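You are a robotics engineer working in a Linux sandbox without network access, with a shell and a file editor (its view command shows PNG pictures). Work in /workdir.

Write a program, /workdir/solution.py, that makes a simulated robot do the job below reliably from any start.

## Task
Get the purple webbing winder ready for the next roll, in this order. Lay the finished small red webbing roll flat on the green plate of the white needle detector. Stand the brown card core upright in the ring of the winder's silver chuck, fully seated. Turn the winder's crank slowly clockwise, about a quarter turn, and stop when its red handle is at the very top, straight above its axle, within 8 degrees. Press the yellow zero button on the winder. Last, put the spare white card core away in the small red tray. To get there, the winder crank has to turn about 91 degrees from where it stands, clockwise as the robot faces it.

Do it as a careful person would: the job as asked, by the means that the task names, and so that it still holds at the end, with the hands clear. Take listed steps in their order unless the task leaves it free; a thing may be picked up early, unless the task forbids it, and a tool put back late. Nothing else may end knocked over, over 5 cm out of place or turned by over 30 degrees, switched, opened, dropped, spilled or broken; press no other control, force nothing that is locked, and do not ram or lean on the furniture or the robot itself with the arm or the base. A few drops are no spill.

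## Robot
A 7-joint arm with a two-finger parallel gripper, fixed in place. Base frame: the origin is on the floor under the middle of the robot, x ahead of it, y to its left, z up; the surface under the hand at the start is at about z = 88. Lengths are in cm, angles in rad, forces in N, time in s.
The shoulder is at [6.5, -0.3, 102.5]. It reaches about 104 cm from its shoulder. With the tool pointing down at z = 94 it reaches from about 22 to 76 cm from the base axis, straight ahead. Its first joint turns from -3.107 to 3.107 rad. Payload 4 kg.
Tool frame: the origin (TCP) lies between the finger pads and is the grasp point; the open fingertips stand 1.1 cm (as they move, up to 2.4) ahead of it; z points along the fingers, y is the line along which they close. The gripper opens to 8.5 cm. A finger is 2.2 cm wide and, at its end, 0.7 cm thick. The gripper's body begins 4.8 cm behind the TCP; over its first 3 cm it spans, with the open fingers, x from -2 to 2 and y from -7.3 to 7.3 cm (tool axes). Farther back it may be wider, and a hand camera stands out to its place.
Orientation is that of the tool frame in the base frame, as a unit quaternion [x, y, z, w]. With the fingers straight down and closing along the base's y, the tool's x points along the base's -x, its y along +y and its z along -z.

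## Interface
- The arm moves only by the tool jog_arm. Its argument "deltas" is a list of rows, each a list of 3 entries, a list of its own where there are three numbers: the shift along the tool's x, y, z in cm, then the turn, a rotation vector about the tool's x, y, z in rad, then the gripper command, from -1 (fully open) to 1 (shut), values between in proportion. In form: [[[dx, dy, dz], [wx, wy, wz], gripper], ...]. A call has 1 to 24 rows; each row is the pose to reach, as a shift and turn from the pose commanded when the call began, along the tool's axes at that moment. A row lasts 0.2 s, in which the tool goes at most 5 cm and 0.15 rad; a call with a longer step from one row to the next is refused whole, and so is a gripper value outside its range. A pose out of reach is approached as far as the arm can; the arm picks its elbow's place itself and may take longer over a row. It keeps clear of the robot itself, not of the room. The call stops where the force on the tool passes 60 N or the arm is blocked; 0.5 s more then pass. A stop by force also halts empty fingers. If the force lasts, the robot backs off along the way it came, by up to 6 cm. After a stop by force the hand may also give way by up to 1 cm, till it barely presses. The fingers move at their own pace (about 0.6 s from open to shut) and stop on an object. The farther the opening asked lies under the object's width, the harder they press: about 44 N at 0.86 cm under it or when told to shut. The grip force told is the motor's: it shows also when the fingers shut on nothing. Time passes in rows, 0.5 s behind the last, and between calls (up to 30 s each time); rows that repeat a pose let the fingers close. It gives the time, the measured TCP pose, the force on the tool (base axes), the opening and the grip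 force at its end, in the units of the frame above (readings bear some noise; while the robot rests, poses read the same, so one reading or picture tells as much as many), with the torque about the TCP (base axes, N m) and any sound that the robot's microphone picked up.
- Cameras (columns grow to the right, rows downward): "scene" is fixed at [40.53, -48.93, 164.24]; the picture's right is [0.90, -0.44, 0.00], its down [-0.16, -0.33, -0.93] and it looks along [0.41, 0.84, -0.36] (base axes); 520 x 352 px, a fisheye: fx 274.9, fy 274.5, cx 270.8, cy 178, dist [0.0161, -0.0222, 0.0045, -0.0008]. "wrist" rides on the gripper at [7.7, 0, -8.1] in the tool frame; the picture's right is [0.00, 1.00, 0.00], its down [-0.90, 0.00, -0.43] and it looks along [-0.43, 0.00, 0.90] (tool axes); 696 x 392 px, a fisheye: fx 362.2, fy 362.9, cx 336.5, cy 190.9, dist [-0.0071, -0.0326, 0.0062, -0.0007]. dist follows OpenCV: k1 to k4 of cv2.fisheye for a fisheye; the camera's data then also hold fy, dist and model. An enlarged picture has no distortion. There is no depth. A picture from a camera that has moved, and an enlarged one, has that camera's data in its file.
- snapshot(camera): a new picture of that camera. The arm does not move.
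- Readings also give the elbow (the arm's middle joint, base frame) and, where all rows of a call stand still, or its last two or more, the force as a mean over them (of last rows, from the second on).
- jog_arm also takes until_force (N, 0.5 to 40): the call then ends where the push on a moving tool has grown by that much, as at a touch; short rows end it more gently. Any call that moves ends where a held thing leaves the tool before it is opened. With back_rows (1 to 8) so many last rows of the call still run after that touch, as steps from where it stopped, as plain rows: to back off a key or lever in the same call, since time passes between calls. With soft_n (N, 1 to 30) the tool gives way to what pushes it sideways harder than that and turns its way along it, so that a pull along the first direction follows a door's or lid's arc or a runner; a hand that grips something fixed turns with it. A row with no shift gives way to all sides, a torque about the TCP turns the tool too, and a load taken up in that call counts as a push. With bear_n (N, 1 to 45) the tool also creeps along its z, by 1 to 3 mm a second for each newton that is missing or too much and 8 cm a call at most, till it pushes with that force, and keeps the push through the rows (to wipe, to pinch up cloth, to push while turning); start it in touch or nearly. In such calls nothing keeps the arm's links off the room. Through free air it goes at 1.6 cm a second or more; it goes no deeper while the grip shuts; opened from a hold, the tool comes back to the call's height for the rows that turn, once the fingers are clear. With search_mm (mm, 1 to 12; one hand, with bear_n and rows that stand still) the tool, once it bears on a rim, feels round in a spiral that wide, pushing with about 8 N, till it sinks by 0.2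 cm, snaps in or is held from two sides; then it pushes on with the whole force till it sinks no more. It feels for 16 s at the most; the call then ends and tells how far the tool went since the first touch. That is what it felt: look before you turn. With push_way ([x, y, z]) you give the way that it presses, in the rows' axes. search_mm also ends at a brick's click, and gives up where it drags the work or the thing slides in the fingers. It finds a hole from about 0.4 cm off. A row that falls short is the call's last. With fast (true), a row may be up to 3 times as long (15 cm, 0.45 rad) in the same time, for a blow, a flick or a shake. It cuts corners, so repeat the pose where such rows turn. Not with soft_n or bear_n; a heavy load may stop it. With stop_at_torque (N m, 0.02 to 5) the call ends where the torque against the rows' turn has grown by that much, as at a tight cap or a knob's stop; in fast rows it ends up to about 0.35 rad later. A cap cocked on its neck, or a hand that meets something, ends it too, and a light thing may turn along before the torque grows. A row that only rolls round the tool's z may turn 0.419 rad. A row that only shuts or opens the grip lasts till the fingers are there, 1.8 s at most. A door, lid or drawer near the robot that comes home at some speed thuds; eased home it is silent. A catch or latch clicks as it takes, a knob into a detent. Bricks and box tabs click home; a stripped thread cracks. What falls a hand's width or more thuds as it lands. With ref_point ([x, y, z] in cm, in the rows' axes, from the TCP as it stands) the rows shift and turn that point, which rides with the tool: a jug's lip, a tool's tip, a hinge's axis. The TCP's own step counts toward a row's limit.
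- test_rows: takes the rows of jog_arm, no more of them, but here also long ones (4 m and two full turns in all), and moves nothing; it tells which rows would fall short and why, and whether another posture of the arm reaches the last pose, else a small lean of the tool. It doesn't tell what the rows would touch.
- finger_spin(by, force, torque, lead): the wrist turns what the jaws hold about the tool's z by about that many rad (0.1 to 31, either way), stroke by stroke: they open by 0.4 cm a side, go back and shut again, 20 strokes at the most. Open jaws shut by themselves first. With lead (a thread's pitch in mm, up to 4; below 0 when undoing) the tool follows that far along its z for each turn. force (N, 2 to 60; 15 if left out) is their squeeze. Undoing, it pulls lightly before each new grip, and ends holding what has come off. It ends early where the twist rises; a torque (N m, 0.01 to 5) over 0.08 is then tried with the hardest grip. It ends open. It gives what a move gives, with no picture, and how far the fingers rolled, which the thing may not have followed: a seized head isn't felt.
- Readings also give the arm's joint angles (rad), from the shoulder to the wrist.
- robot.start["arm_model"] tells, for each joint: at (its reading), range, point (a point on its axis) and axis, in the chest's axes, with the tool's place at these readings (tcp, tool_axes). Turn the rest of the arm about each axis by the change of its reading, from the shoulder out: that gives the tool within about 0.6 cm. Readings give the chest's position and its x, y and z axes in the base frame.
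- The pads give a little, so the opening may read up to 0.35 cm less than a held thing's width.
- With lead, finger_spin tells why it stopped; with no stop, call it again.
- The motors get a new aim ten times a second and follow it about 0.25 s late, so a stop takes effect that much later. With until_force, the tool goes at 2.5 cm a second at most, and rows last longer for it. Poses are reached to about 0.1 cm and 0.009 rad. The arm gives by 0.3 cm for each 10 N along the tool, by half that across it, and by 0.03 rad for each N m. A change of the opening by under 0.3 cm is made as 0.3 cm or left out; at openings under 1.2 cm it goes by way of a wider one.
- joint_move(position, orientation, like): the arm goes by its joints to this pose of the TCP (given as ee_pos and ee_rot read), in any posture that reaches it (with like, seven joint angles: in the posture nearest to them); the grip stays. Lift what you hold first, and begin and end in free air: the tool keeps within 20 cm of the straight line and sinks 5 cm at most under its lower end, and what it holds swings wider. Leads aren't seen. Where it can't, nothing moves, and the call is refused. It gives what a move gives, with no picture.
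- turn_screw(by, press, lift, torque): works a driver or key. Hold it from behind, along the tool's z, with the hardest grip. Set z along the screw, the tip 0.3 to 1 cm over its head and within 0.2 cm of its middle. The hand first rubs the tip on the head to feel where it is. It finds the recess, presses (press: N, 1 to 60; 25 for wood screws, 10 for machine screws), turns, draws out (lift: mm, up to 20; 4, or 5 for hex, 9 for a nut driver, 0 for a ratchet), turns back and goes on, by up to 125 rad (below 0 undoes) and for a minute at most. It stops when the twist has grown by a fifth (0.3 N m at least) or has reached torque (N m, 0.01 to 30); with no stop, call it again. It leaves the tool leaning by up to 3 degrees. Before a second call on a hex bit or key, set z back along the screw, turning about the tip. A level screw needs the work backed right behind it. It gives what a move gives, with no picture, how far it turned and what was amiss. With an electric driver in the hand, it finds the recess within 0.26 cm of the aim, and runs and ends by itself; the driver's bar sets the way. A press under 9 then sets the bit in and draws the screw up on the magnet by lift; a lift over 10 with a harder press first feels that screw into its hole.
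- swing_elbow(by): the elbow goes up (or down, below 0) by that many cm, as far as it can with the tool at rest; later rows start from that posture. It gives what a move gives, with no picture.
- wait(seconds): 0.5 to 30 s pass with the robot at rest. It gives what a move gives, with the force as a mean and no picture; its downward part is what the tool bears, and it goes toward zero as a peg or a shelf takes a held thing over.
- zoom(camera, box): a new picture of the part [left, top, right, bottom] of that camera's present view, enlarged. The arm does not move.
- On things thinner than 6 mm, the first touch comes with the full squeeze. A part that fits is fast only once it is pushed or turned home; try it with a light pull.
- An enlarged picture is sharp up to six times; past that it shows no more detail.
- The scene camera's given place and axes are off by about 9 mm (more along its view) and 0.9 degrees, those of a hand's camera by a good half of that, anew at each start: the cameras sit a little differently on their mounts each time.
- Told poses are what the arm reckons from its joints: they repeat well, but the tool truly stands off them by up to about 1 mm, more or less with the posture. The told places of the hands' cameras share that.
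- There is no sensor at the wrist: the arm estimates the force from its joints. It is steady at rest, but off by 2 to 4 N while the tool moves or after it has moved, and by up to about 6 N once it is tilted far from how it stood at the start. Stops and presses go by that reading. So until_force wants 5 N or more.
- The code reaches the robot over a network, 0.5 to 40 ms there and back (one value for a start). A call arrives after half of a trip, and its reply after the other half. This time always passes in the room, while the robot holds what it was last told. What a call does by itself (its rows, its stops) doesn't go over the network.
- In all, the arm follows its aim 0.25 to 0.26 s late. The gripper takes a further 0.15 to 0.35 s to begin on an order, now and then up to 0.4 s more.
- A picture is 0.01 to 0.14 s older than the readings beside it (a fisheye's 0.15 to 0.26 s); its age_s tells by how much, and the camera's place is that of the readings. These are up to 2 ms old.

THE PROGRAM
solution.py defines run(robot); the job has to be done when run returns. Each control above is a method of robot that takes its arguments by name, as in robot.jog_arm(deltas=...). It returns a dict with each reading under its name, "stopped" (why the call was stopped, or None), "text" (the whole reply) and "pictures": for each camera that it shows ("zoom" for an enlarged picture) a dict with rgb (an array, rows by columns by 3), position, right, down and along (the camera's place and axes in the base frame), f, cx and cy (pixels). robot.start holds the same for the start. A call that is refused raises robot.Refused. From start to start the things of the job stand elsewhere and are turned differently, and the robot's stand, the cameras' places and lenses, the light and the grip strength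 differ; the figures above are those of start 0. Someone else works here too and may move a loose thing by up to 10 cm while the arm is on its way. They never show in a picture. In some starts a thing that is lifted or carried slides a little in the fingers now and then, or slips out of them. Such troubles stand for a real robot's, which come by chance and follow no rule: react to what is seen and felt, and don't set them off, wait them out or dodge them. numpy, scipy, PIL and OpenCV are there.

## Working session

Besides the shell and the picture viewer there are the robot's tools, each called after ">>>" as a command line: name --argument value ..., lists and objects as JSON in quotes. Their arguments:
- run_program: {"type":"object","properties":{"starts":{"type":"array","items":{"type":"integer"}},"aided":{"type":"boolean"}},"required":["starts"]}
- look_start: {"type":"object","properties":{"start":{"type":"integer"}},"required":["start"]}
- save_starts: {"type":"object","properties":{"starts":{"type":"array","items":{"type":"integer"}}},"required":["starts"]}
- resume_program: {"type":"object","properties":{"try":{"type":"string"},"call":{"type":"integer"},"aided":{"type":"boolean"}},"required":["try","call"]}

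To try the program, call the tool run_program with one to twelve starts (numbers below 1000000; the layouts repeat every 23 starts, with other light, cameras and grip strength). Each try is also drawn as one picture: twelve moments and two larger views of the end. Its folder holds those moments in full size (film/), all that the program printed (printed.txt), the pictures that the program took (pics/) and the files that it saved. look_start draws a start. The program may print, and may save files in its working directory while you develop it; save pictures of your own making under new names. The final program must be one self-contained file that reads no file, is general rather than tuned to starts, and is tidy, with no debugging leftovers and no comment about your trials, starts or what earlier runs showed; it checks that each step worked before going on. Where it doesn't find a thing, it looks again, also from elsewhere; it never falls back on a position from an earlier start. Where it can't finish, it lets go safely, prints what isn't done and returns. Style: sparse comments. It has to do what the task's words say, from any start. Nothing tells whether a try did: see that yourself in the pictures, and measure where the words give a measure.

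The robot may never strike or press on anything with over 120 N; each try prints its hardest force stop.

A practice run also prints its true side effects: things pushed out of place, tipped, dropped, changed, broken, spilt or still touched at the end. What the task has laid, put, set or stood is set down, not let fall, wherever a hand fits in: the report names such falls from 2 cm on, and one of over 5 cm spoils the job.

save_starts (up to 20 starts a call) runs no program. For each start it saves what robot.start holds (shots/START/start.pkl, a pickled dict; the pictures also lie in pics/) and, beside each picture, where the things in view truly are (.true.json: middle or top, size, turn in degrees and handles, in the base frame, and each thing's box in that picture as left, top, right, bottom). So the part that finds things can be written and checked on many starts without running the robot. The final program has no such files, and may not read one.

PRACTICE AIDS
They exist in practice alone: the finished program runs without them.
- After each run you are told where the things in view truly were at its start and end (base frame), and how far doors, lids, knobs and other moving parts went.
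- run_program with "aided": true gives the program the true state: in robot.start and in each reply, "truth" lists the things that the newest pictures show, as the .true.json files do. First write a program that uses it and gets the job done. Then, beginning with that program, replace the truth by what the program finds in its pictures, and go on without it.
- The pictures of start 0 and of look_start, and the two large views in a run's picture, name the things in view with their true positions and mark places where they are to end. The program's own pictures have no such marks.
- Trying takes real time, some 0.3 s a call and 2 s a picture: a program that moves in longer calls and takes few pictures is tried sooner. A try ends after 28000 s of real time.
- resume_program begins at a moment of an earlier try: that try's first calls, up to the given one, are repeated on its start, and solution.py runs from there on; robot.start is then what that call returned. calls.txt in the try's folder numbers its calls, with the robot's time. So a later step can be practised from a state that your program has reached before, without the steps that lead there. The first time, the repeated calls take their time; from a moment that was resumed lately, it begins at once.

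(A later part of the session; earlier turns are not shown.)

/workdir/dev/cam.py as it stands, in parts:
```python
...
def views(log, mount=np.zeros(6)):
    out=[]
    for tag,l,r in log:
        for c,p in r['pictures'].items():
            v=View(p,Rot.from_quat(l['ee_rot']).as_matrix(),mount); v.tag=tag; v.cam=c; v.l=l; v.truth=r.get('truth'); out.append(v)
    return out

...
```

```bash
cd /workdir; mkdir -p src; cat > src/10_base.py <<'E'
"""Ready the webbing winder: roll off, fresh core on, crank up, counter zeroed, spare core away.

Lengths are in cm and angles in degrees. Things are found with the hand camera; the sizes below
describe the things themselves, with heights counted from the bench top.
"""
from collections import namedtuple

import cv2
import numpy as np
from scipy.optimize import least_squares
from scipy.spatial.transform import Rotation as Rot

UP = np.array([0.0, 0.0, 1.0])
BENCH_GUESS = 88.0

Tube = namedtuple("Tube", "outer inner height")
CORE = Tube(2.6, 1.9, 5.5)
ROLL = Tube(5.35, 1.9, 2.5)
TRAY_SIZE = np.array([15.0, 10.0, 5.5])
TRAY_FLOOR = 0.35
PLATE_SIZE = np.array([26.0, 38.0])
PLATE_TOP = 6.3
CLUTTER_TOP = 7.0

# The winder's own frame lies on the bench under the chuck, with x toward the zero button.
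PLATTER_RADIUS, PLATTER_TOP = 6.0, 11.4
RING_INNER, RING_OUTER, RING_TOP = 3.0, 3.75, 12.6
BUTTON_X, BUTTON_RADIUS, BUTTON_TOP = 15.0, 1.1, 16.9
AXLE_HEIGHT, CRANK_LENGTH, HANDLE_RADIUS, HANDLE_X = 9.5, 6.0, 1.3, (-16.3, -9.1)
WINDER_BOXES = [
    ((-10.0, -11.3, 0), (47.0, 11.3, 2.0)),
    ((-7.6, -6.6, 0), (7.6, 6.6, 11.0)),
    ((10.0, -4.8, 0), (18.5, 4.8, 16.2)),
    ((3.8, -7.0, 11.0), (20.0, -4.2, 15.8)),
    ((20.0, -10.5, 0), (46.0, 10.5, 18.0)),
]

CAMERA_PLACE = np.array([7.7, 0.0, -8.1])
CAMERA_GAZE = np.array([-0.43, 0.0, 0.903])
FULLY_OPEN = 8.5


class Failed(Exception):
    pass


def turn(axis, degrees):
    return Rot.from_euler(axis, degrees, degrees=True).as_matrix()


def hand(yaw, tilt):
    """Tool axes: fingers down, the camera's side toward yaw, the tips tilted that way."""
    return turn("z", yaw) @ turn("y", -tilt) @ np.diag([1.0, -1.0, -1.0])


def wrap(degrees):
    return (degrees + 180) % 360 - 180


def heading(degrees):
    a = np.radians(degrees)
    return np.stack([np.cos(a), np.sin(a), np.zeros_like(a)], -1)


def direction(vector):
    return np.degrees(np.arctan2(vector[1], vector[0]))


def at_height(point, z):
    return np.array([point[0], point[1], z], float)


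def apart(a, b):
    return float(np.hypot(a[0] - b[0], a[1] - b[1]))


def circle(centre, radius, axis=UP, n=48):
    u = np.cross(axis, [0.0, 1.0, 0.0] if abs(axis[1]) < 0.9 else [1.0, 0.0, 0.0])
    u /= np.linalg.norm(u)
    a = np.arange(n)[:, None] * 2 * np.pi / n
    return centre + radius * (np.cos(a) * u + np.sin(a) * np.cross(axis, u))


def cylinder(centre, radius, height, axis=UP, n=32):
    return np.vstack([circle(centre + s * axis * height / 2, radius, axis, n) for s in (-1, 1)])


def box_corners(foot, yaw, size):
    unit = np.array([[x, y, z] for x in (-0.5, 0.5) for y in (-0.5, 0.5) for z in (0, 1)])
    return foot + (unit * size) @ turn("z", yaw).T


def tip_reach(opening):
    """How far the fingertips stand ahead of the TCP."""
    return np.sqrt(5.75 ** 2 - (opening / 2 - 0.57) ** 2) - 3.3


def finger_parts(opening):
    """The links of both fingers in the tool frame, each as (ball centres, ball radius)."""
    y, z = opening / 2, tip_reach(opening)
    swing = np.arctan2(z + 3.3, y - 0.57) - np.arctan2(4.4, 3.7) - 0.13
    knuckle = (3.06 + 3.18 * np.cos(swing), -8.35 + 3.18 * np.sin(swing))
    inner, outer = (y + 0.75, z - 4.45), (y + 2.55, z - 5.1)
    bars = [((y + 0.38, z - 0.38), (y + 0.38, z - 3.5), 0.38, 1.1),
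            ((y + 0.6, z - 1.5), (y + 0.7, z - 3.8), 0.55, 1.1),
            (inner, outer, 0.6, 1.4), (outer, knuckle, 0.65, 1.4), (inner, (1.3, -7.75), 0.6, 1.95)]
    parts = []
    for side in (-1, 1):
        for a, b, radius, half in bars:
            n = int(apart(a, b) / 0.9) + 2
            parts.append((np.array([[x, side * p[0], p[1]] for p in np.linspace(a, b, n)
                                    for x in (radius - half, 0, half - radius)]), radius))
    return parts


def hand_balls(opening):
    """Fingers, gripper body, camera and wrist as rows of x, y, z, radius in the tool frame."""
    body = [[0, 0, -10.2, 3.9], [0, 0, -13, 4.2], [0, 0, -17, 4.5], [0, 0, -22, 4.5], [0, 0, -27, 4.7],
            [0, 0, -31, 5.5], [-4.6, 0, -7.6, 2.2], [-4.6, 0, -9.2, 2.2], [8.3, 0, -9.2, 2.1],
            [5.5, 0, -11, 1.3], [6, 2.5, -15.5, 2.6], [6, -2.5, -15.5, 2.6]]
    return np.vstack([np.c_[p, np.full(len(p), r)] for p, r in finger_parts(opening)] + [body])


def tube_balls(tube, centre, axis):
    ends = cylinder(centre, tube.outer - 0.3, tube.height - 0.6, axis, int(7 * tube.outer))
    return np.c_[ends, np.full(len(ends), 0.3)]
E
cat > src/20_view.py <<'E'


def grow(mask, radius):
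    """Dilate a mask by so many pixels, or erode it if the radius is negative."""
    disc = cv2.getStructuringElement(cv2.MORPH_ELLIPSE, (2 * abs(radius) + 1,) * 2)
    return (cv2.dilate if radius > 0 else cv2.erode)(mask.astype(np.uint8), disc) > 0


def colour_mask(rgb, name):
    hsv = cv2.cvtColor(cv2.GaussianBlur(rgb, (0, 0), 0.7).astype(np.float32) / 255, cv2.COLOR_RGB2HSV)
    hue, sat, val = np.moveaxis(hsv, -1, 0)
    centre, width, least_sat, least_val = {"red": (0, 13, 0.45, 0.1), "yellow": (47, 11, 0.55, 0.4),
                                           "green": (158, 30, 0.3, 0.15), "purple": (260, 50, 0.1, 0.12),
                                           "brown": (28, 13, 0.27, 0.05)}[name]
    return (abs(wrap(hue - centre)) < width) & (sat > least_sat) & (val > least_val)


def blobs(mask, least):
    """The mask's connected parts of at least so many pixels, largest first."""
    _, labels, stats, _ = cv2.connectedComponentsWithStats(mask.astype(np.uint8))
    areas = stats[1:, cv2.CC_STAT_AREA]
    return [labels == i + 1 for i in np.argsort(-areas) if areas[i] >= least]


class View:
    """A picture of the hand camera; mount corrects the camera's told place (shift, turn; tool axes)."""

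    def __init__(self, picture, tool_pos, tool_axes, opening, mount):
        self.picture, self.tool_pos, self.tool_axes, self.opening = picture, tool_pos, tool_axes, opening
        self.rgb = np.ascontiguousarray(picture["rgb"], np.uint8)
        self.smooth = cv2.GaussianBlur(self.rgb.astype(np.float32), (0, 0), 0.7)
        self.focal = np.array([picture["f"], picture.get("fy", picture["f"])], float)
        self.middle = np.array([picture["cx"], picture["cy"]], float)
        self.angles = np.linspace(0, 1.35, 700)
        if picture.get("model") == "fisheye":
            self.radii = self.angles * np.polyval([*picture["dist"][::-1], 1], self.angles ** 2)
        else:
            self.radii = np.tan(self.angles)
        self.remount(mount)

    def placed(self, mount):
        told = np.array([self.picture[k] for k in ("right", "down", "along")], float).T
        return (np.array(self.picture["position"], float) + self.tool_axes @ mount[:3],
                Rot.from_rotvec(self.tool_axes @ mount[3:]).as_matrix() @ told)

    def remount(self, mount):
        self.pos, self.axes = self.placed(mount)
        self.clear = ~grow(grow(self.rgb.max(-1) < 6, -4), 8)
        self.clear[:2] = self.clear[-2:] = self.clear[:, :2] = self.clear[:, -2:] = False
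        for points, radius in finger_parts(self.opening):
            self.hide(self.tool_pos + points @ self.tool_axes.T, radius + (0.2 if mount.any() else 0.9))

    def hide(self, points, margin):
        self.clear &= ~self.cover(points, margin)

    def cover(self, points, margin=0.0):
        """The pixels that the convex body with these corners takes up."""
        hull = cv2.convexHull(np.round(self.project(points)).astype(np.int32))
        mask = cv2.fillConvexPoly(np.zeros(self.rgb.shape[:2], np.uint8), hull, 1)
        if margin:
            cv2.polylines(mask, [hull], True, 1, int(2 * margin / self.pixel_size(points.mean(0))) + 1)
        return mask > 0

    def pixel_size(self, point):
        return np.linalg.norm(point - self.pos) / self.focal[0]

    def project(self, points):
        v = (np.asarray(points, float) - self.pos) @ self.axes
        r = np.maximum(np.hypot(v[..., 0], v[..., 1]), 1e-9)
        bent = np.interp(np.arctan2(r, v[..., 2]), self.angles, self.radii)
        return self.middle + self.focal * v[..., :2] * (bent / r)[..., None]

    def on_level(self, pixels, z, mount=None):
        """Where the pixels' rays meet the height z."""
        pos, axes = (self.pos, self.axes) if mount is None else self.placed(mount)
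        m = (np.asarray(pixels, float) - self.middle) / self.focal
        r = np.maximum(np.linalg.norm(m, axis=-1), 1e-9)
        t = np.interp(r, self.radii, self.angles)
        rays = np.concatenate([m * (np.sin(t) / r)[..., None], np.cos(t)[..., None]], -1) @ axes.T
        return pos + rays * ((z - pos[2]) / np.minimum(rays[..., 2], -1e-3))[..., None]

    def read(self, pixels, image=None):
        """Colours (or values of image) at a 2-d array of pixels, and which of them are in clear view."""
        uv = np.asarray(pixels, np.float32)
        values = cv2.remap(self.smooth if image is None else image, uv, None, cv2.INTER_LINEAR)
        return values, cv2.remap(self.clear.astype(np.uint8), uv, None, cv2.INTER_NEAREST) > 0

    def flatten(self, grid, image=None):
        return self.read(self.project(grid), image)

    def sees(self, points):
        return self.flatten(np.atleast_2d(points)[None])[1][0]

    def locate(self, mask, z):
        return self.on_level(np.argwhere(mask)[:, ::-1], z).mean(0)


def level_grid(centre, half, step):
    offsets = np.arange(-half, half + step / 2, step)
    x, y = np.meshgrid(offsets, offsets, indexing="ij")
    return np.asarray(centre, float) + np.stack([x, y, np.zeros_like(x)], -1)


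def grain_matches(a, b, grid):
    """Pixels of two views that show the same spots of the bench's grain."""
    patch, search = 14, 22
    flats = []
    for view in (a, b):
        rgb, seen = view.flatten(grid)
        grey = np.log(rgb.mean(-1) + 10)
        wood = grow(grow(colour_mask(rgb.astype(np.uint8), "brown"), 8), -8)
        flats.append((cv2.GaussianBlur(grey, (0, 0), 1) - cv2.GaussianBlur(grey, (0, 0), 8), seen & wood))
    usable = grow(flats[0][1] & flats[1][1], -patch)
    edge = patch + search + 1
    usable[:edge] = usable[-edge:] = usable[:, :edge] = usable[:, -edge:] = False
    spots = cv2.goodFeaturesToTrack(flats[0][0], 150, 0.01, 10, mask=usable.astype(np.uint8), blockSize=15)
    here, there = [], []
    for j, i in np.zeros((0, 2), int) if spots is None else spots[:, 0].astype(int):
        likeness = cv2.matchTemplate(flats[1][0][i - edge:i + edge + 1, j - edge:j + edge + 1],
                                     flats[0][0][i - patch:i + patch + 1, j - patch:j + patch + 1],
                                     cv2.TM_CCOEFF_NORMED)
        u, v = np.unravel_index(likeness.argmax(), likeness.shape)
        if likeness[u, v] > 0.75 and 0 < min(u, v) and max(u, v) < len(likeness) - 1:
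            shift = [k - search - 1 + (c[0] - c[2]) / min(2 * (c[0] + c[2] - 2 * c[1]), -1e-9)
                     for k, c in ((u, likeness[u - 1:u + 2, v]), (v, likeness[u, v - 1:v + 2]))]
            here.append(grid[i, j])
            there.append(grid[i, j] + np.array([*shift, 0]) * (grid[1, 0, 0] - grid[0, 0, 0]))
    return a.project(np.reshape(here, (-1, 3))), b.project(np.reshape(there, (-1, 3)))


def calibrate(views, centre):
    """The camera's mount error and the bench's height that make all views agree on the grain."""
    x, agreeing = np.r_[np.zeros(6), BENCH_GUESS], 0
    for scale in (0.4, 0.1):
        grid = level_grid(at_height(centre, x[6]), 42, 0.16)
        pairs = [(a, b, *grain_matches(a, b, grid)) for i, a in enumerate(views) for b in views[:i]]

        def gaps(x):
            return np.vstack([a.on_level(p, x[6], x[:6]) - b.on_level(q, x[6], x[:6])
                              for a, b, p, q in pairs])[:, :2]

        x = least_squares(lambda x: np.r_[gaps(x).ravel(), 0.1 * x[:3], 5 * x[3:6], x[6] - BENCH_GUESS],
                          x, loss="cauchy", f_scale=scale, x_scale=[1, 1, 1, 0.02, 0.02, 0.02, 1]).x
        agreeing = int((np.linalg.norm(gaps(x), axis=1) < 0.25).sum())
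        for view in views:
            view.remount(x[:6])
    return x[:6], x[6], agreeing


def hull_distance(corners, points):
    """Signed distance of 2-d points from the convex hull of the corners."""
    hull = corners[cv2.convexHull(corners.astype(np.float32), returnPoints=False).ravel()]
    edges = np.roll(hull, -1, 0) - hull
    normals = edges[:, ::-1] * [1, -1] / np.maximum(np.linalg.norm(edges, axis=1, keepdims=True), 1e-9)
    return (points @ normals.T - (hull * normals).sum(1)).max(1)


def fit_outline(shown, body, guesses):
    """Fit the convex body(x) to coloured patches, given as (view, mask) pairs.

    Returns x and the share of the body's visible outline that runs along a patch's border.
    """
    borders = []
    for view, mask in shown:
        contours = cv2.findContours(mask.astype(np.uint8), cv2.RETR_EXTERNAL, cv2.CHAIN_APPROX_NONE)[0]
        pixels = np.vstack([c[:, 0] for c in contours] + [np.zeros((0, 2), int)])
        pixels = pixels[grow(view.clear, -1)[pixels[:, 1], pixels[:, 0]]]
        if len(pixels) >= 12:
            borders.append((view, pixels))
    if not borders:
        return np.array(guesses[0], float), 0.0

    def flat(view, points):
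        v = (points - view.pos) @ view.axes
        return view.focal[0] * v[:, :2] / np.maximum(v[:, 2:], 0.1)

    straight = [flat(view, view.on_level(pixels, view.pos[2] - 10)) for view, pixels in borders]

    def misses(x, every=1):
        return np.concatenate([hull_distance(flat(view, body(x)), points[::every]) + 0.5
                               for (view, _), points in zip(borders, straight)])

    fits = []
    for x in guesses:
        for scale in (6, 1.5):
            fit = least_squares(misses, x, args=(3,), loss="cauchy", f_scale=scale, x_scale="jac", max_nfev=25)
            x = fit.x
        fits.append((fit.cost, x))
    x = min(fits, key=lambda fit: fit[0])[1]
    met = []
    for (view, _), points in zip(borders, straight):
        corners = body(x)
        ring = corners[cv2.convexHull(flat(view, corners).astype(np.float32), returnPoints=False).ravel()]
        outline = np.vstack([np.linspace(a, b, int(np.linalg.norm(b - a) / 0.3) + 1, endpoint=False)
                             for a, b in zip(ring, np.roll(ring, -1, 0))])
        outline = flat(view, outline[view.sees(outline)])
        gaps = np.linalg.norm(outline[:, None] - points, axis=-1).min(1)
        met += list(gaps < max(2.5, 0.25 / view.pixel_size(corners.mean(0))))
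    return x, float(np.mean(met)) if len(met) > 10 else 0.0


def fit_rims(view, rims, x, reaches):
    """Fit rims(x), a list of (centre, radius, axis, sign), to the picture's edges.

    A sign of 1 asks for a rim that is darker inside, 0 for any change of colour.
    Returns x and, for each rim, the shares of it that are in view and that lie on an edge.
    """
    x = np.array(x, float)
    for reach in reaches:
        steps = np.linspace(-reach, reach, 33)
        found = []
        for centre, radius, axis, sign in rims(x):
            pixels = view.project(np.stack([circle(centre, radius + s, axis, 72) for s in steps], 1))
            rgb, seen = view.read(pixels)
            slope = np.gradient(np.log(rgb + 25), axis=1)
            slope = slope.mean(-1) if sign else np.linalg.norm(slope, axis=-1) / np.sqrt(3)
            slope = cv2.GaussianBlur(slope, (5, 3), 0) * (1 - 0.4 * (steps / reach) ** 2)
            best, rows = slope.argmax(1), np.arange(72)
            stride = np.linalg.norm(pixels[:, 17] - pixels[:, 16], axis=1)
            keep = seen.all(1) & (best > 0) & (best < 32) & (slope[rows, best] > 0.012 * stride)
            normal = (pixels[:, 17] - pixels[:, 16]) / np.maximum(stride, 1e-9)[:, None]
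            found.append((keep, pixels[rows, best], normal, seen.all(1).mean()))

        def misses(x):
            return [((view.project(circle(*rim[:3], 72)) - edge) * normal).sum(1)[keep] * view.pixel_size(rim[0])
                    for rim, (keep, edge, normal, _) in zip(rims(x), found)]

        if sum(keep.sum() for keep, *_ in found) < 15:
            return x, np.zeros((len(found), 2))
        x = least_squares(lambda x: np.concatenate(misses(x)), x, loss="cauchy", f_scale=reach / 6).x
    near = max(0.08, 0.8 * view.pixel_size(rims(x)[0][0]))
    return x, np.array([[f[3], (abs(m) < near).sum() / 72] for f, m in zip(found, misses(x))])


def ring_scores(image, seen, step, inside, outside):
    """For each place of a level map: by how much nearly all of a ring outdoes what lies just inside it."""
    pad = int(outside / step) + 2
    padded, known = np.pad(image, pad), np.pad(seen, pad)

    def shifted(layer, radius):
        offsets = np.round(heading(np.arange(0, 360, 18))[:, :2] * radius / step).astype(int) + pad
        return np.stack([layer[i:i + len(image), j:j + len(image[0])] for i, j in offsets])

    valid = shifted(known, inside) & shifted(known, outside)
    rise = np.sort(np.where(valid, shifted(padded, outside) - shifted(padded, inside), 9), 0)
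    count = valid.sum(0)
    return np.where(count >= 11, np.take_along_axis(rise, count[None] // 4, 0)[0], -9).astype(np.float32)


def peaks(scores, least, most):
    tops = np.argwhere((scores >= cv2.dilate(scores, np.ones((15, 15)))) & (scores > least))
    return sorted(map(tuple, tops), key=lambda p: -scores[p])[:most]
E
cat > dev/off.py <<'E'
import sys,glob,pickle,os
src=''.join(open(f).read() for f in sorted(glob.glob('/workdir/src/*.py')))
exec(compile(src,'sol','exec'))
def load(run): return pickle.load(open(glob.glob(f'/workdir/runs/{run}*/log.pkl')[0],'rb'))
def mk(log,mount=np.zeros(6)):
    out=[]
    for tag,l,r in log:
        if 'wrist' in r['pictures']:
            v=View(r['pictures']['wrist'],np.array(l['ee_pos']),Rot.from_quat(l['ee_rot']).as_matrix(),l['grip_width'],mount); v.tag=tag; v.truth=r.get('truth',[]); out.append(v)
    return out
def tr(vs,name):
    d={}
    for v in vs:
        for t in v.truth:
            if t['name']==name: d[tuple(t.get('centre',t.get('top')))]=t
    return list(d.values())
def grid(ims,c):
    h=max(i.shape[0] for i in ims); w=max(i.shape[1] for i in ims)
    r=(len(ims)+c-1)//c
    G=np.zeros((r*h,c*w,3),np.uint8)
    for k,i in enumerate(ims): G[k//c*h:k//c*h+i.shape[0],k%c*w:k%c*w+i.shape[1]]=i
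    return G
np.set_printoptions(precision=2,suppress=True,linewidth=170)
E
cat > t2.py <<'E'
exec(open('dev/off.py').read())
import time
for run in('006','009_start9','009_start20','009_start18'):
    V=mk(load(run)); S=V[:4]; c=np.array(tr(S,'small webbing roll')[0]['centre'])
    t=time.time(); m,z,n=calibrate(S,c+[-12,0,0]); print(run,m[:3],np.degrees(m[3:]),round(z,2),n,round(time.time()-t,1))
    for v in V: v.remount(m)
    sh=[(v,max(blobs(colour_mask(v.rgb,'red'),200),key=lambda b:(b&v.cover(cylinder(c,5.4,2.5))).sum())) for v in S]
    x,s=fit_outline(sh,lambda x:cylinder(x[:3],x[3],2.5),[[*c,5.4]]); print('  roll',x-[*c,0],s)
    for v in S:
        o=[]
        for t in tr(S,'card core'):
            p=np.array(t['centre'])+[0,0,2.8]
            x,q=fit_rims(v,lambda x:[(at_height(x,p[2]),x[2],UP,1)],[*p[:2],1.9],(.6,.3)); o.append((x-[*p[:2],0],q[0]))
        x,q=fit_rims(v,lambda x:[(at_height(x,103.1),x[2],UP,1)],[*c[:2],1.9],(.6,.3)); o.append((x-[*c[:2],0],q[0]))
        print('  ',*[f'{a}{b}' for a,b in o])
    if run=='006':
        ims=[]
        for i in (0,6,11,14):
            im=V[i].rgb[:,:,::-1].copy(); e=V[i].clear^grow(V[i].clear,-1); im[e]=(0,255,0); ims.append(im[130:])
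        cv2.imwrite('v/a.png',grid(ims,2))
        for i in (4,5,9): 
            p=np.array([23.2,46.8,93.5]) if i<9 else np.array([50.7,27,104.9])
            print('  core',fit_rims(V[i],lambda x:[(at_height(x,p[2]),x[2],UP,1),(at_height(x,p[2]),x[3],UP,0)],[*p[:2],1.9,2.6],(.3,.2)))
        print('  chuck',fit_rims(V[9],lambda x:[(at_height(x,99.4),x[2],UP,0),(at_height(x,100.6),x[3],UP,0),(at_height(x,100.6),x[4],UP,0)],[50.8,27,6,3.75,3],(.4,.2)))
        print('  button',fit_outline([(V[i],colour_mask(V[i].rgb,'yellow')&V[i].cover(cylinder(np.array([65.8,27,104.6]),2,1))) for i in (1,9,14,17)],lambda x:cylinder(x[:3],x[3],x[4]),[[65.8,27,104.6,1.1,.5]]))
        sh=[(v,colour_mask(v.rgb,'red')&v.cover(cylinder(np.array([38,33,97.4]),2,9,np.array([1.,0,0])))) for v in S]
        print('  handle',fit_outline(sh,lambda x:cylinder(x[:3],x[3],x[4],np.array([1.,0,0])),[[38,33,97.4,1.3,7]]))
E
python3 t2.py
```

```text
006 [-0.5  -0.54  0.28] [-0.35 -0.27 -0.29] 87.86 281 4.4
  roll [-0.12 -0.03 -0.07  5.43] 0.9962335216572504
   [ 0.09 -0.12  1.79][0.85 0.85] [-0.09 -0.13  1.81][1. 1.] [-0.09 -0.12  1.88][1. 1.]
   [ 0.17 -0.1   1.86][1. 1.] [-0.1  -0.19  1.87][1. 1.] [-0.11 -0.04  1.9 ][0.5 0.5]
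   [0.  0.  1.9][0. 0.] [-0.15 -0.04  1.85][0.89 0.89] [-0.23  0.01  1.89][1.   0.99]
   [ 0.16 -0.18  1.83][1. 1.] [-0.13 -0.1   1.88][1.   0.99] [-0.14  0.    1.92][1.  0.9]
  core (array([23.22, 46.77,  1.89,  2.55]), array([[1.  , 1.  ],
       [1.  , 0.85]]))
  core (array([23.26, 46.76,  1.92,  2.51]), array([[1.  , 1.  ],
       [0.75, 0.64]]))
  core (array([50.95, 26.83,  1.96,  2.56]), array([[1.  , 0.58],
       [1.  , 0.56]]))
  chuck (array([50.76, 27.01,  5.86,  3.8 ,  3.11]), array([[1.  , 1.  ],
       [1.  , 0.58],
       [1.  , 0.78]]))
  button (array([ 65.53,  26.94, 104.45,   1.14,   0.38]), 1.0)
  handle (array([37.19, 32.96, 97.3 ,  1.28,  7.78]), 1.0)
009_start9 [-0.01  0.61 -0.62] [ 0.49 -0.72  1.26] 88.82 95 4.0
  roll [-0.15 -0.8   0.45  5.68] 0.4780701754385965
   [-0.12  0.58  1.85][1. 1.] [-0.05  0.21  1.38][1.   0.76] [0.32 0.4  1.89][1. 1.]
   [-0.24 -0.    1.96][1.   0.85] [-0.17  0.64  1.93][0.61 0.61] [ 0.58 -0.23  2.01][0.58 0.58]
   [-0.14 -0.36  1.96][1. 1.] [0.37 0.23 1.94][1. 1.] [ 0.64 -0.49  1.56][1.   0.53]
   [-0.59  0.13  1.93][1.   0.89] [-0.05  0.37  1.62][1.   0.57] [-0.19 -0.63  2.01][0.61 0.26]
009_start20 [-0.    0.09  0.98] [-0.07 -0.98  0.21] 88.08 189 3.4
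  roll [-0.13 -0.07  0.08  5.37] 0.8983050847457628
   [0.06 0.21 1.85][1. 1.] [0.19 0.25 1.86][1. 1.] [ 0.02 -0.01  1.86][1.   0.97]
   [-0.17  0.21  1.9 ][1. 1.] [-0.11  0.06  1.87][1. 1.] [-0.27  0.29  1.94][1. 1.]
   [0.11 0.12 1.92][1.   0.97] [0.28 0.24 1.91][1.   0.99] [-0.03 -0.02  1.89][1. 1.]
   [0.01 0.07 1.9 ][1. 1.] [0.21 0.19 1.9 ][1. 1.] [-0.11 -0.09  1.92][0.69 0.38]
009_start18 [-0.43 -0.02  0.24] [ 0.23 -0.24 -0.3 ] 87.58 259 3.5
  roll [-0.18  0.17 -0.51  5.44] 0.9698189134808853
   [-0.28 -0.24  1.84][1. 1.] [-0.21 -0.08  1.84][1. 1.] [-0.39  0.07  1.87][1. 1.]
   [-0.33  0.16  1.91][0.92 0.92] [-0.3   0.19  1.9 ][1. 1.] [-0.47  0.37  1.9 ][1. 1.]
   [-0.37 -0.32  1.88][1. 1.] [-0.32 -0.14  1.88][1. 1.] [-1.95  0.05  1.66][1.   0.38]
   [0.  0.  1.9][0. 0.] [-0.08  0.02  1.87][1. 1.] [-0.31  0.32  1.89][0.86 0.6 ]
```

View /workdir/v/a.png

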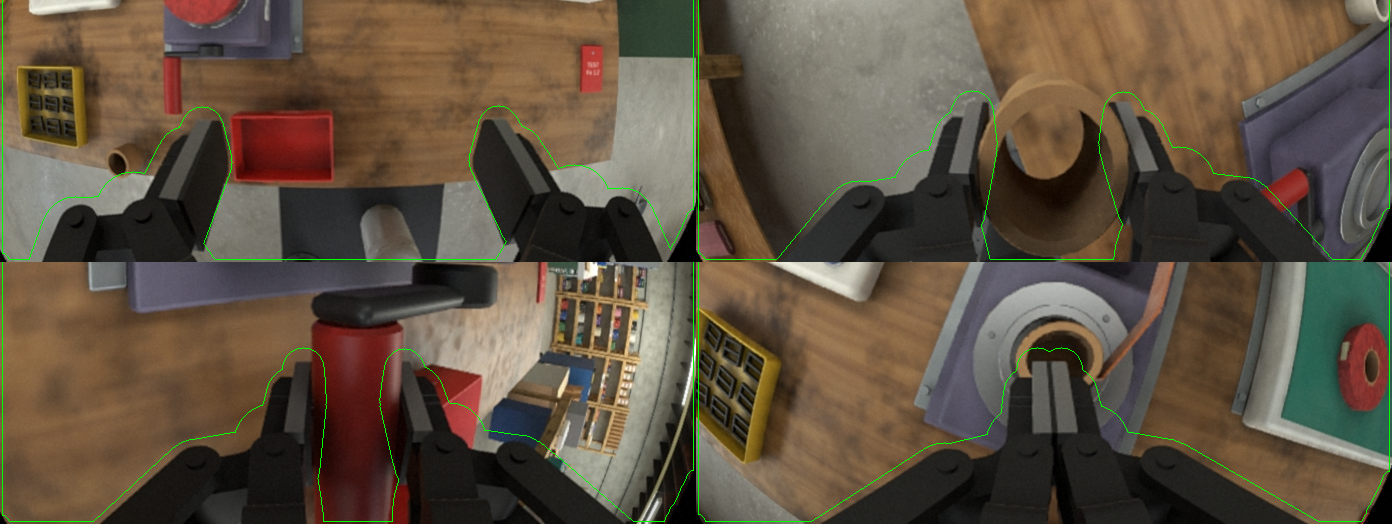

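```bash
cd /workdir && ls -la . src dev runs && cat src/10_base.py
```

```text
.:
total 72
drwxr-xr-x  9 agent agent 4096 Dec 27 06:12 .
drwxr-xr-x 22 root  root  4096 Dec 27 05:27 ..
-rw-r--r--  1 agent agent  620 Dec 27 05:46 chk.py
drwxr-xr-x  2 agent agent 4096 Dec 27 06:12 dev
-rw-r--r--  1 agent agent  637 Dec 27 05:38 mont.py
drwxr-xr-x  2 agent agent 4096 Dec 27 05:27 pics
drwxr-xr-x 16 agent agent 4096 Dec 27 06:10 runs
drwxr-xr-x 25 agent agent 4096 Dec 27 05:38 shots
-rw-r--r--  1 agent agent  680 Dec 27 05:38 show_truth.py
-rw-r--r--  1 agent agent  506 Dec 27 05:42 showlog.py
-rw-r--r--  1 agent agent 5040 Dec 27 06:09 solution.py
drwxr-xr-x  2 agent agent 4096 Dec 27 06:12 src
drwxr-xr-x  3 agent agent 4096 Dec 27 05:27 start0
-rw-r--r--  1 agent agent  855 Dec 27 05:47 t1.py
-rw-r--r--  1 agent agent 2030 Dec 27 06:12 t2.py
drwxr-xr-x  2 agent agent 4096 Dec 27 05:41 v

dev:
total 52
drwxr-xr-x 2 agent agent 4096 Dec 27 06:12 .
drwxr-xr-x 9 agent agent 4096 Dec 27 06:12 ..
-rw-r--r-- 1 agent agent 4493 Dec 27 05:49 arm.py
-rw-r--r-- 1 agent agent 2476 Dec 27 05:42 base.py
-rw-r--r-- 1 agent agent 3950 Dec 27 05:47 cam.py
-rw-r--r-- 1 agent agent  837 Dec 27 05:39 e1.py
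-rw-r--r-- 1 agent agent 1732 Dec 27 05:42 e2.py
-rw-r--r-- 1 agent agent 3280 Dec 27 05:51 e3.py
-rw-r--r-- 1 agent agent 1490 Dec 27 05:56 e4.py
-rw-r--r-- 1 agent agent 2819 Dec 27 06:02 e5.py
-rw-r--r-- 1 agent agent  547 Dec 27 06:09 e6.py
-rw-r--r-- 1 agent agent  996 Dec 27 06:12 off.py

runs:
total 64
drwxr-xr-x 16 agent agent 4096 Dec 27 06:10 .
drwxr-xr-x  9 agent agent 4096 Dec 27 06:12 ..
drwxr-xr-x  4 agent agent 4096 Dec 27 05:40 003_start0
drwxr-xr-x  4 agent agent 4096 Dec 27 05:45 004_start8
drwxr-xr-x  4 agent agent 4096 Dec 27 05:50 005_start8
drwxr-xr-x  4 agent agent 4096 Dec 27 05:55 006_start8
drwxr-xr-x  4 agent agent 4096 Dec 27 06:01 007_start14
drwxr-xr-x  4 agent agent 4096 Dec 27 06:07 008_start1
drwxr-xr-x  4 agent agent 4096 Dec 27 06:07 008_start14
drwxr-xr-x  4 agent agent 4096 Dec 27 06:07 008_start19
drwxr-xr-x  4 agent agent 4096 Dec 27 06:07 008_start2
drwxr-xr-x  4 agent agent 4096 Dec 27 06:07 008_start3
drwxr-xr-x  4 agent agent 4096 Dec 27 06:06 008_start6
drwxr-xr-x  4 agent agent 4096 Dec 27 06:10 009_start18
drwxr-xr-x  4 agent agent 4096 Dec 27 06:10 009_start20
drwxr-xr-x  4 agent agent 4096 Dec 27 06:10 009_start9

src:
total 32
drwxr-xr-x 2 agent agent  4096 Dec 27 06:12 .
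drwxr-xr-x 9 agent agent  4096 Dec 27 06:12 ..
-rw-r--r-- 1 agent agent  4452 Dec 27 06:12 10_base.py
-rw-r--r-- 1 agent agent 12854 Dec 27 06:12 20_view.py
"""Ready the webbing winder: roll off, fresh core on, crank up, counter zeroed, spare core away.

Lengths are in cm and angles in degrees. Things are found with the hand camera; the sizes below
describe the things themselves, with heights counted from the bench top.
"""
from collections import namedtuple

import cv2
import numpy as np
from scipy.optimize import least_squares
from scipy.spatial.transform import Rotation as Rot

UP = np.array([0.0, 0.0, 1.0])
BENCH_GUESS = 88.0

Tube = namedtuple("Tube", "outer inner height")
CORE = Tube(2.6, 1.9, 5.5)
ROLL = Tube(5.35, 1.9, 2.5)
TRAY_SIZE = np.array([15.0, 10.0, 5.5])
TRAY_FLOOR = 0.35
PLATE_SIZE = np.array([26.0, 38.0])
PLATE_TOP = 6.3
CLUTTER_TOP = 7.0

# The winder's own frame lies on the bench under the chuck, with x toward the zero button.
PLATTER_RADIUS, PLATTER_TOP = 6.0, 11.4
RING_INNER, RING_OUTER, RING_TOP = 3.0, 3.75, 12.6
BUTTON_X, BUTTON_RADIUS, BUTTON_TOP = 15.0, 1.1, 16.9
AXLE_HEIGHT, CRANK_LENGTH, HANDLE_RADIUS, HANDLE_X = 9.5, 6.0, 1.3, (-16.3, -9.1)
WINDER_BOXES = [
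    ((-10.0, -11.3, 0), (47.0, 11.3, 2.0)),
    ((-7.6, -6.6, 0), (7.6, 6.6, 11.0)),
    ((10.0, -4.8, 0), (18.5, 4.8, 16.2)),
    ((3.8, -7.0, 11.0), (20.0, -4.2, 15.8)),
    ((20.0, -10.5, 0), (46.0, 10.5, 18.0)),
]

CAMERA_PLACE = np.array([7.7, 0.0, -8.1])
CAMERA_GAZE = np.array([-0.43, 0.0, 0.903])
FULLY_OPEN = 8.5


class Failed(Exception):
    pass


def turn(axis, degrees):
    return Rot.from_euler(axis, degrees, degrees=True).as_matrix()


def hand(yaw, tilt):
    """Tool axes: fingers down, the camera's side toward yaw, the tips tilted that way."""
    return turn("z", yaw) @ turn("y", -tilt) @ np.diag([1.0, -1.0, -1.0])


def wrap(degrees):
    return (degrees + 180) % 360 - 180


def heading(degrees):
    a = np.radians(degrees)
    return np.stack([np.cos(a), np.sin(a), np.zeros_like(a)], -1)


def direction(vector):
    return np.degrees(np.arctan2(vector[1], vector[0]))


def at_height(point, z):
    return np.array([point[0], point[1], z], float)


def apart(a, b):
    return float(np.hypot(a[0] - b[0], a[1] - b[1]))


def circle(centre, radius, axis=UP, n=48):
    u = np.cross(axis, [0.0, 1.0, 0.0] if abs(axis[1]) < 0.9 else [1.0, 0.0, 0.0])
    u /= np.linalg.norm(u)
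    a = np.arange(n)[:, None] * 2 * np.pi / n
    return centre + radius * (np.cos(a) * u + np.sin(a) * np.cross(axis, u))


def cylinder(centre, radius, height, axis=UP, n=32):
    return np.vstack([circle(centre + s * axis * height / 2, radius, axis, n) for s in (-1, 1)])


def box_corners(foot, yaw, size):
    unit = np.array([[x, y, z] for x in (-0.5, 0.5) for y in (-0.5, 0.5) for z in (0, 1)])
    return foot + (unit * size) @ turn("z", yaw).T


def tip_reach(opening):
    """How far the fingertips stand ahead of the TCP."""
    return np.sqrt(5.75 ** 2 - (opening / 2 - 0.57) ** 2) - 3.3


def finger_parts(opening):
    """The links of both fingers in the tool frame, each as (ball centres, ball radius)."""
    y, z = opening / 2, tip_reach(opening)
    swing = np.arctan2(z + 3.3, y - 0.57) - np.arctan2(4.4, 3.7) - 0.13
    knuckle = (3.06 + 3.18 * np.cos(swing), -8.35 + 3.18 * np.sin(swing))
    inner, outer = (y + 0.75, z - 4.45), (y + 2.55, z - 5.1)
    bars = [((y + 0.38, z - 0.38), (y + 0.38, z - 3.5), 0.38, 1.1),
            ((y + 0.6, z - 1.5), (y + 0.7, z - 3.8), 0.55, 1.1),
            (inner, outer, 0.6, 1.4), (outer, knuckle, 0.65, 1.4), (inner, (1.3, -7.75), 0.6, 1.95)]
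    parts = []
    for side in (-1, 1):
        for a, b, radius, half in bars:
            n = int(apart(a, b) / 0.9) + 2
            parts.append((np.array([[x, side * p[0], p[1]] for p in np.linspace(a, b, n)
                                    for x in (radius - half, 0, half - radius)]), radius))
    return parts


def hand_balls(opening):
    """Fingers, gripper body, camera and wrist as rows of x, y, z, radius in the tool frame."""
    body = [[0, 0, -10.2, 3.9], [0, 0, -13, 4.2], [0, 0, -17, 4.5], [0, 0, -22, 4.5], [0, 0, -27, 4.7],
            [0, 0, -31, 5.5], [-4.6, 0, -7.6, 2.2], [-4.6, 0, -9.2, 2.2], [8.3, 0, -9.2, 2.1],
            [5.5, 0, -11, 1.3], [6, 2.5, -15.5, 2.6], [6, -2.5, -15.5, 2.6]]
    return np.vstack([np.c_[p, np.full(len(p), r)] for p, r in finger_parts(opening)] + [body])


def tube_balls(tube, centre, axis):
    ends = cylinder(centre, tube.outer - 0.3, tube.height - 0.6, axis, int(7 * tube.outer))
    return np.c_[ends, np.full(len(ends), 0.3)]
```

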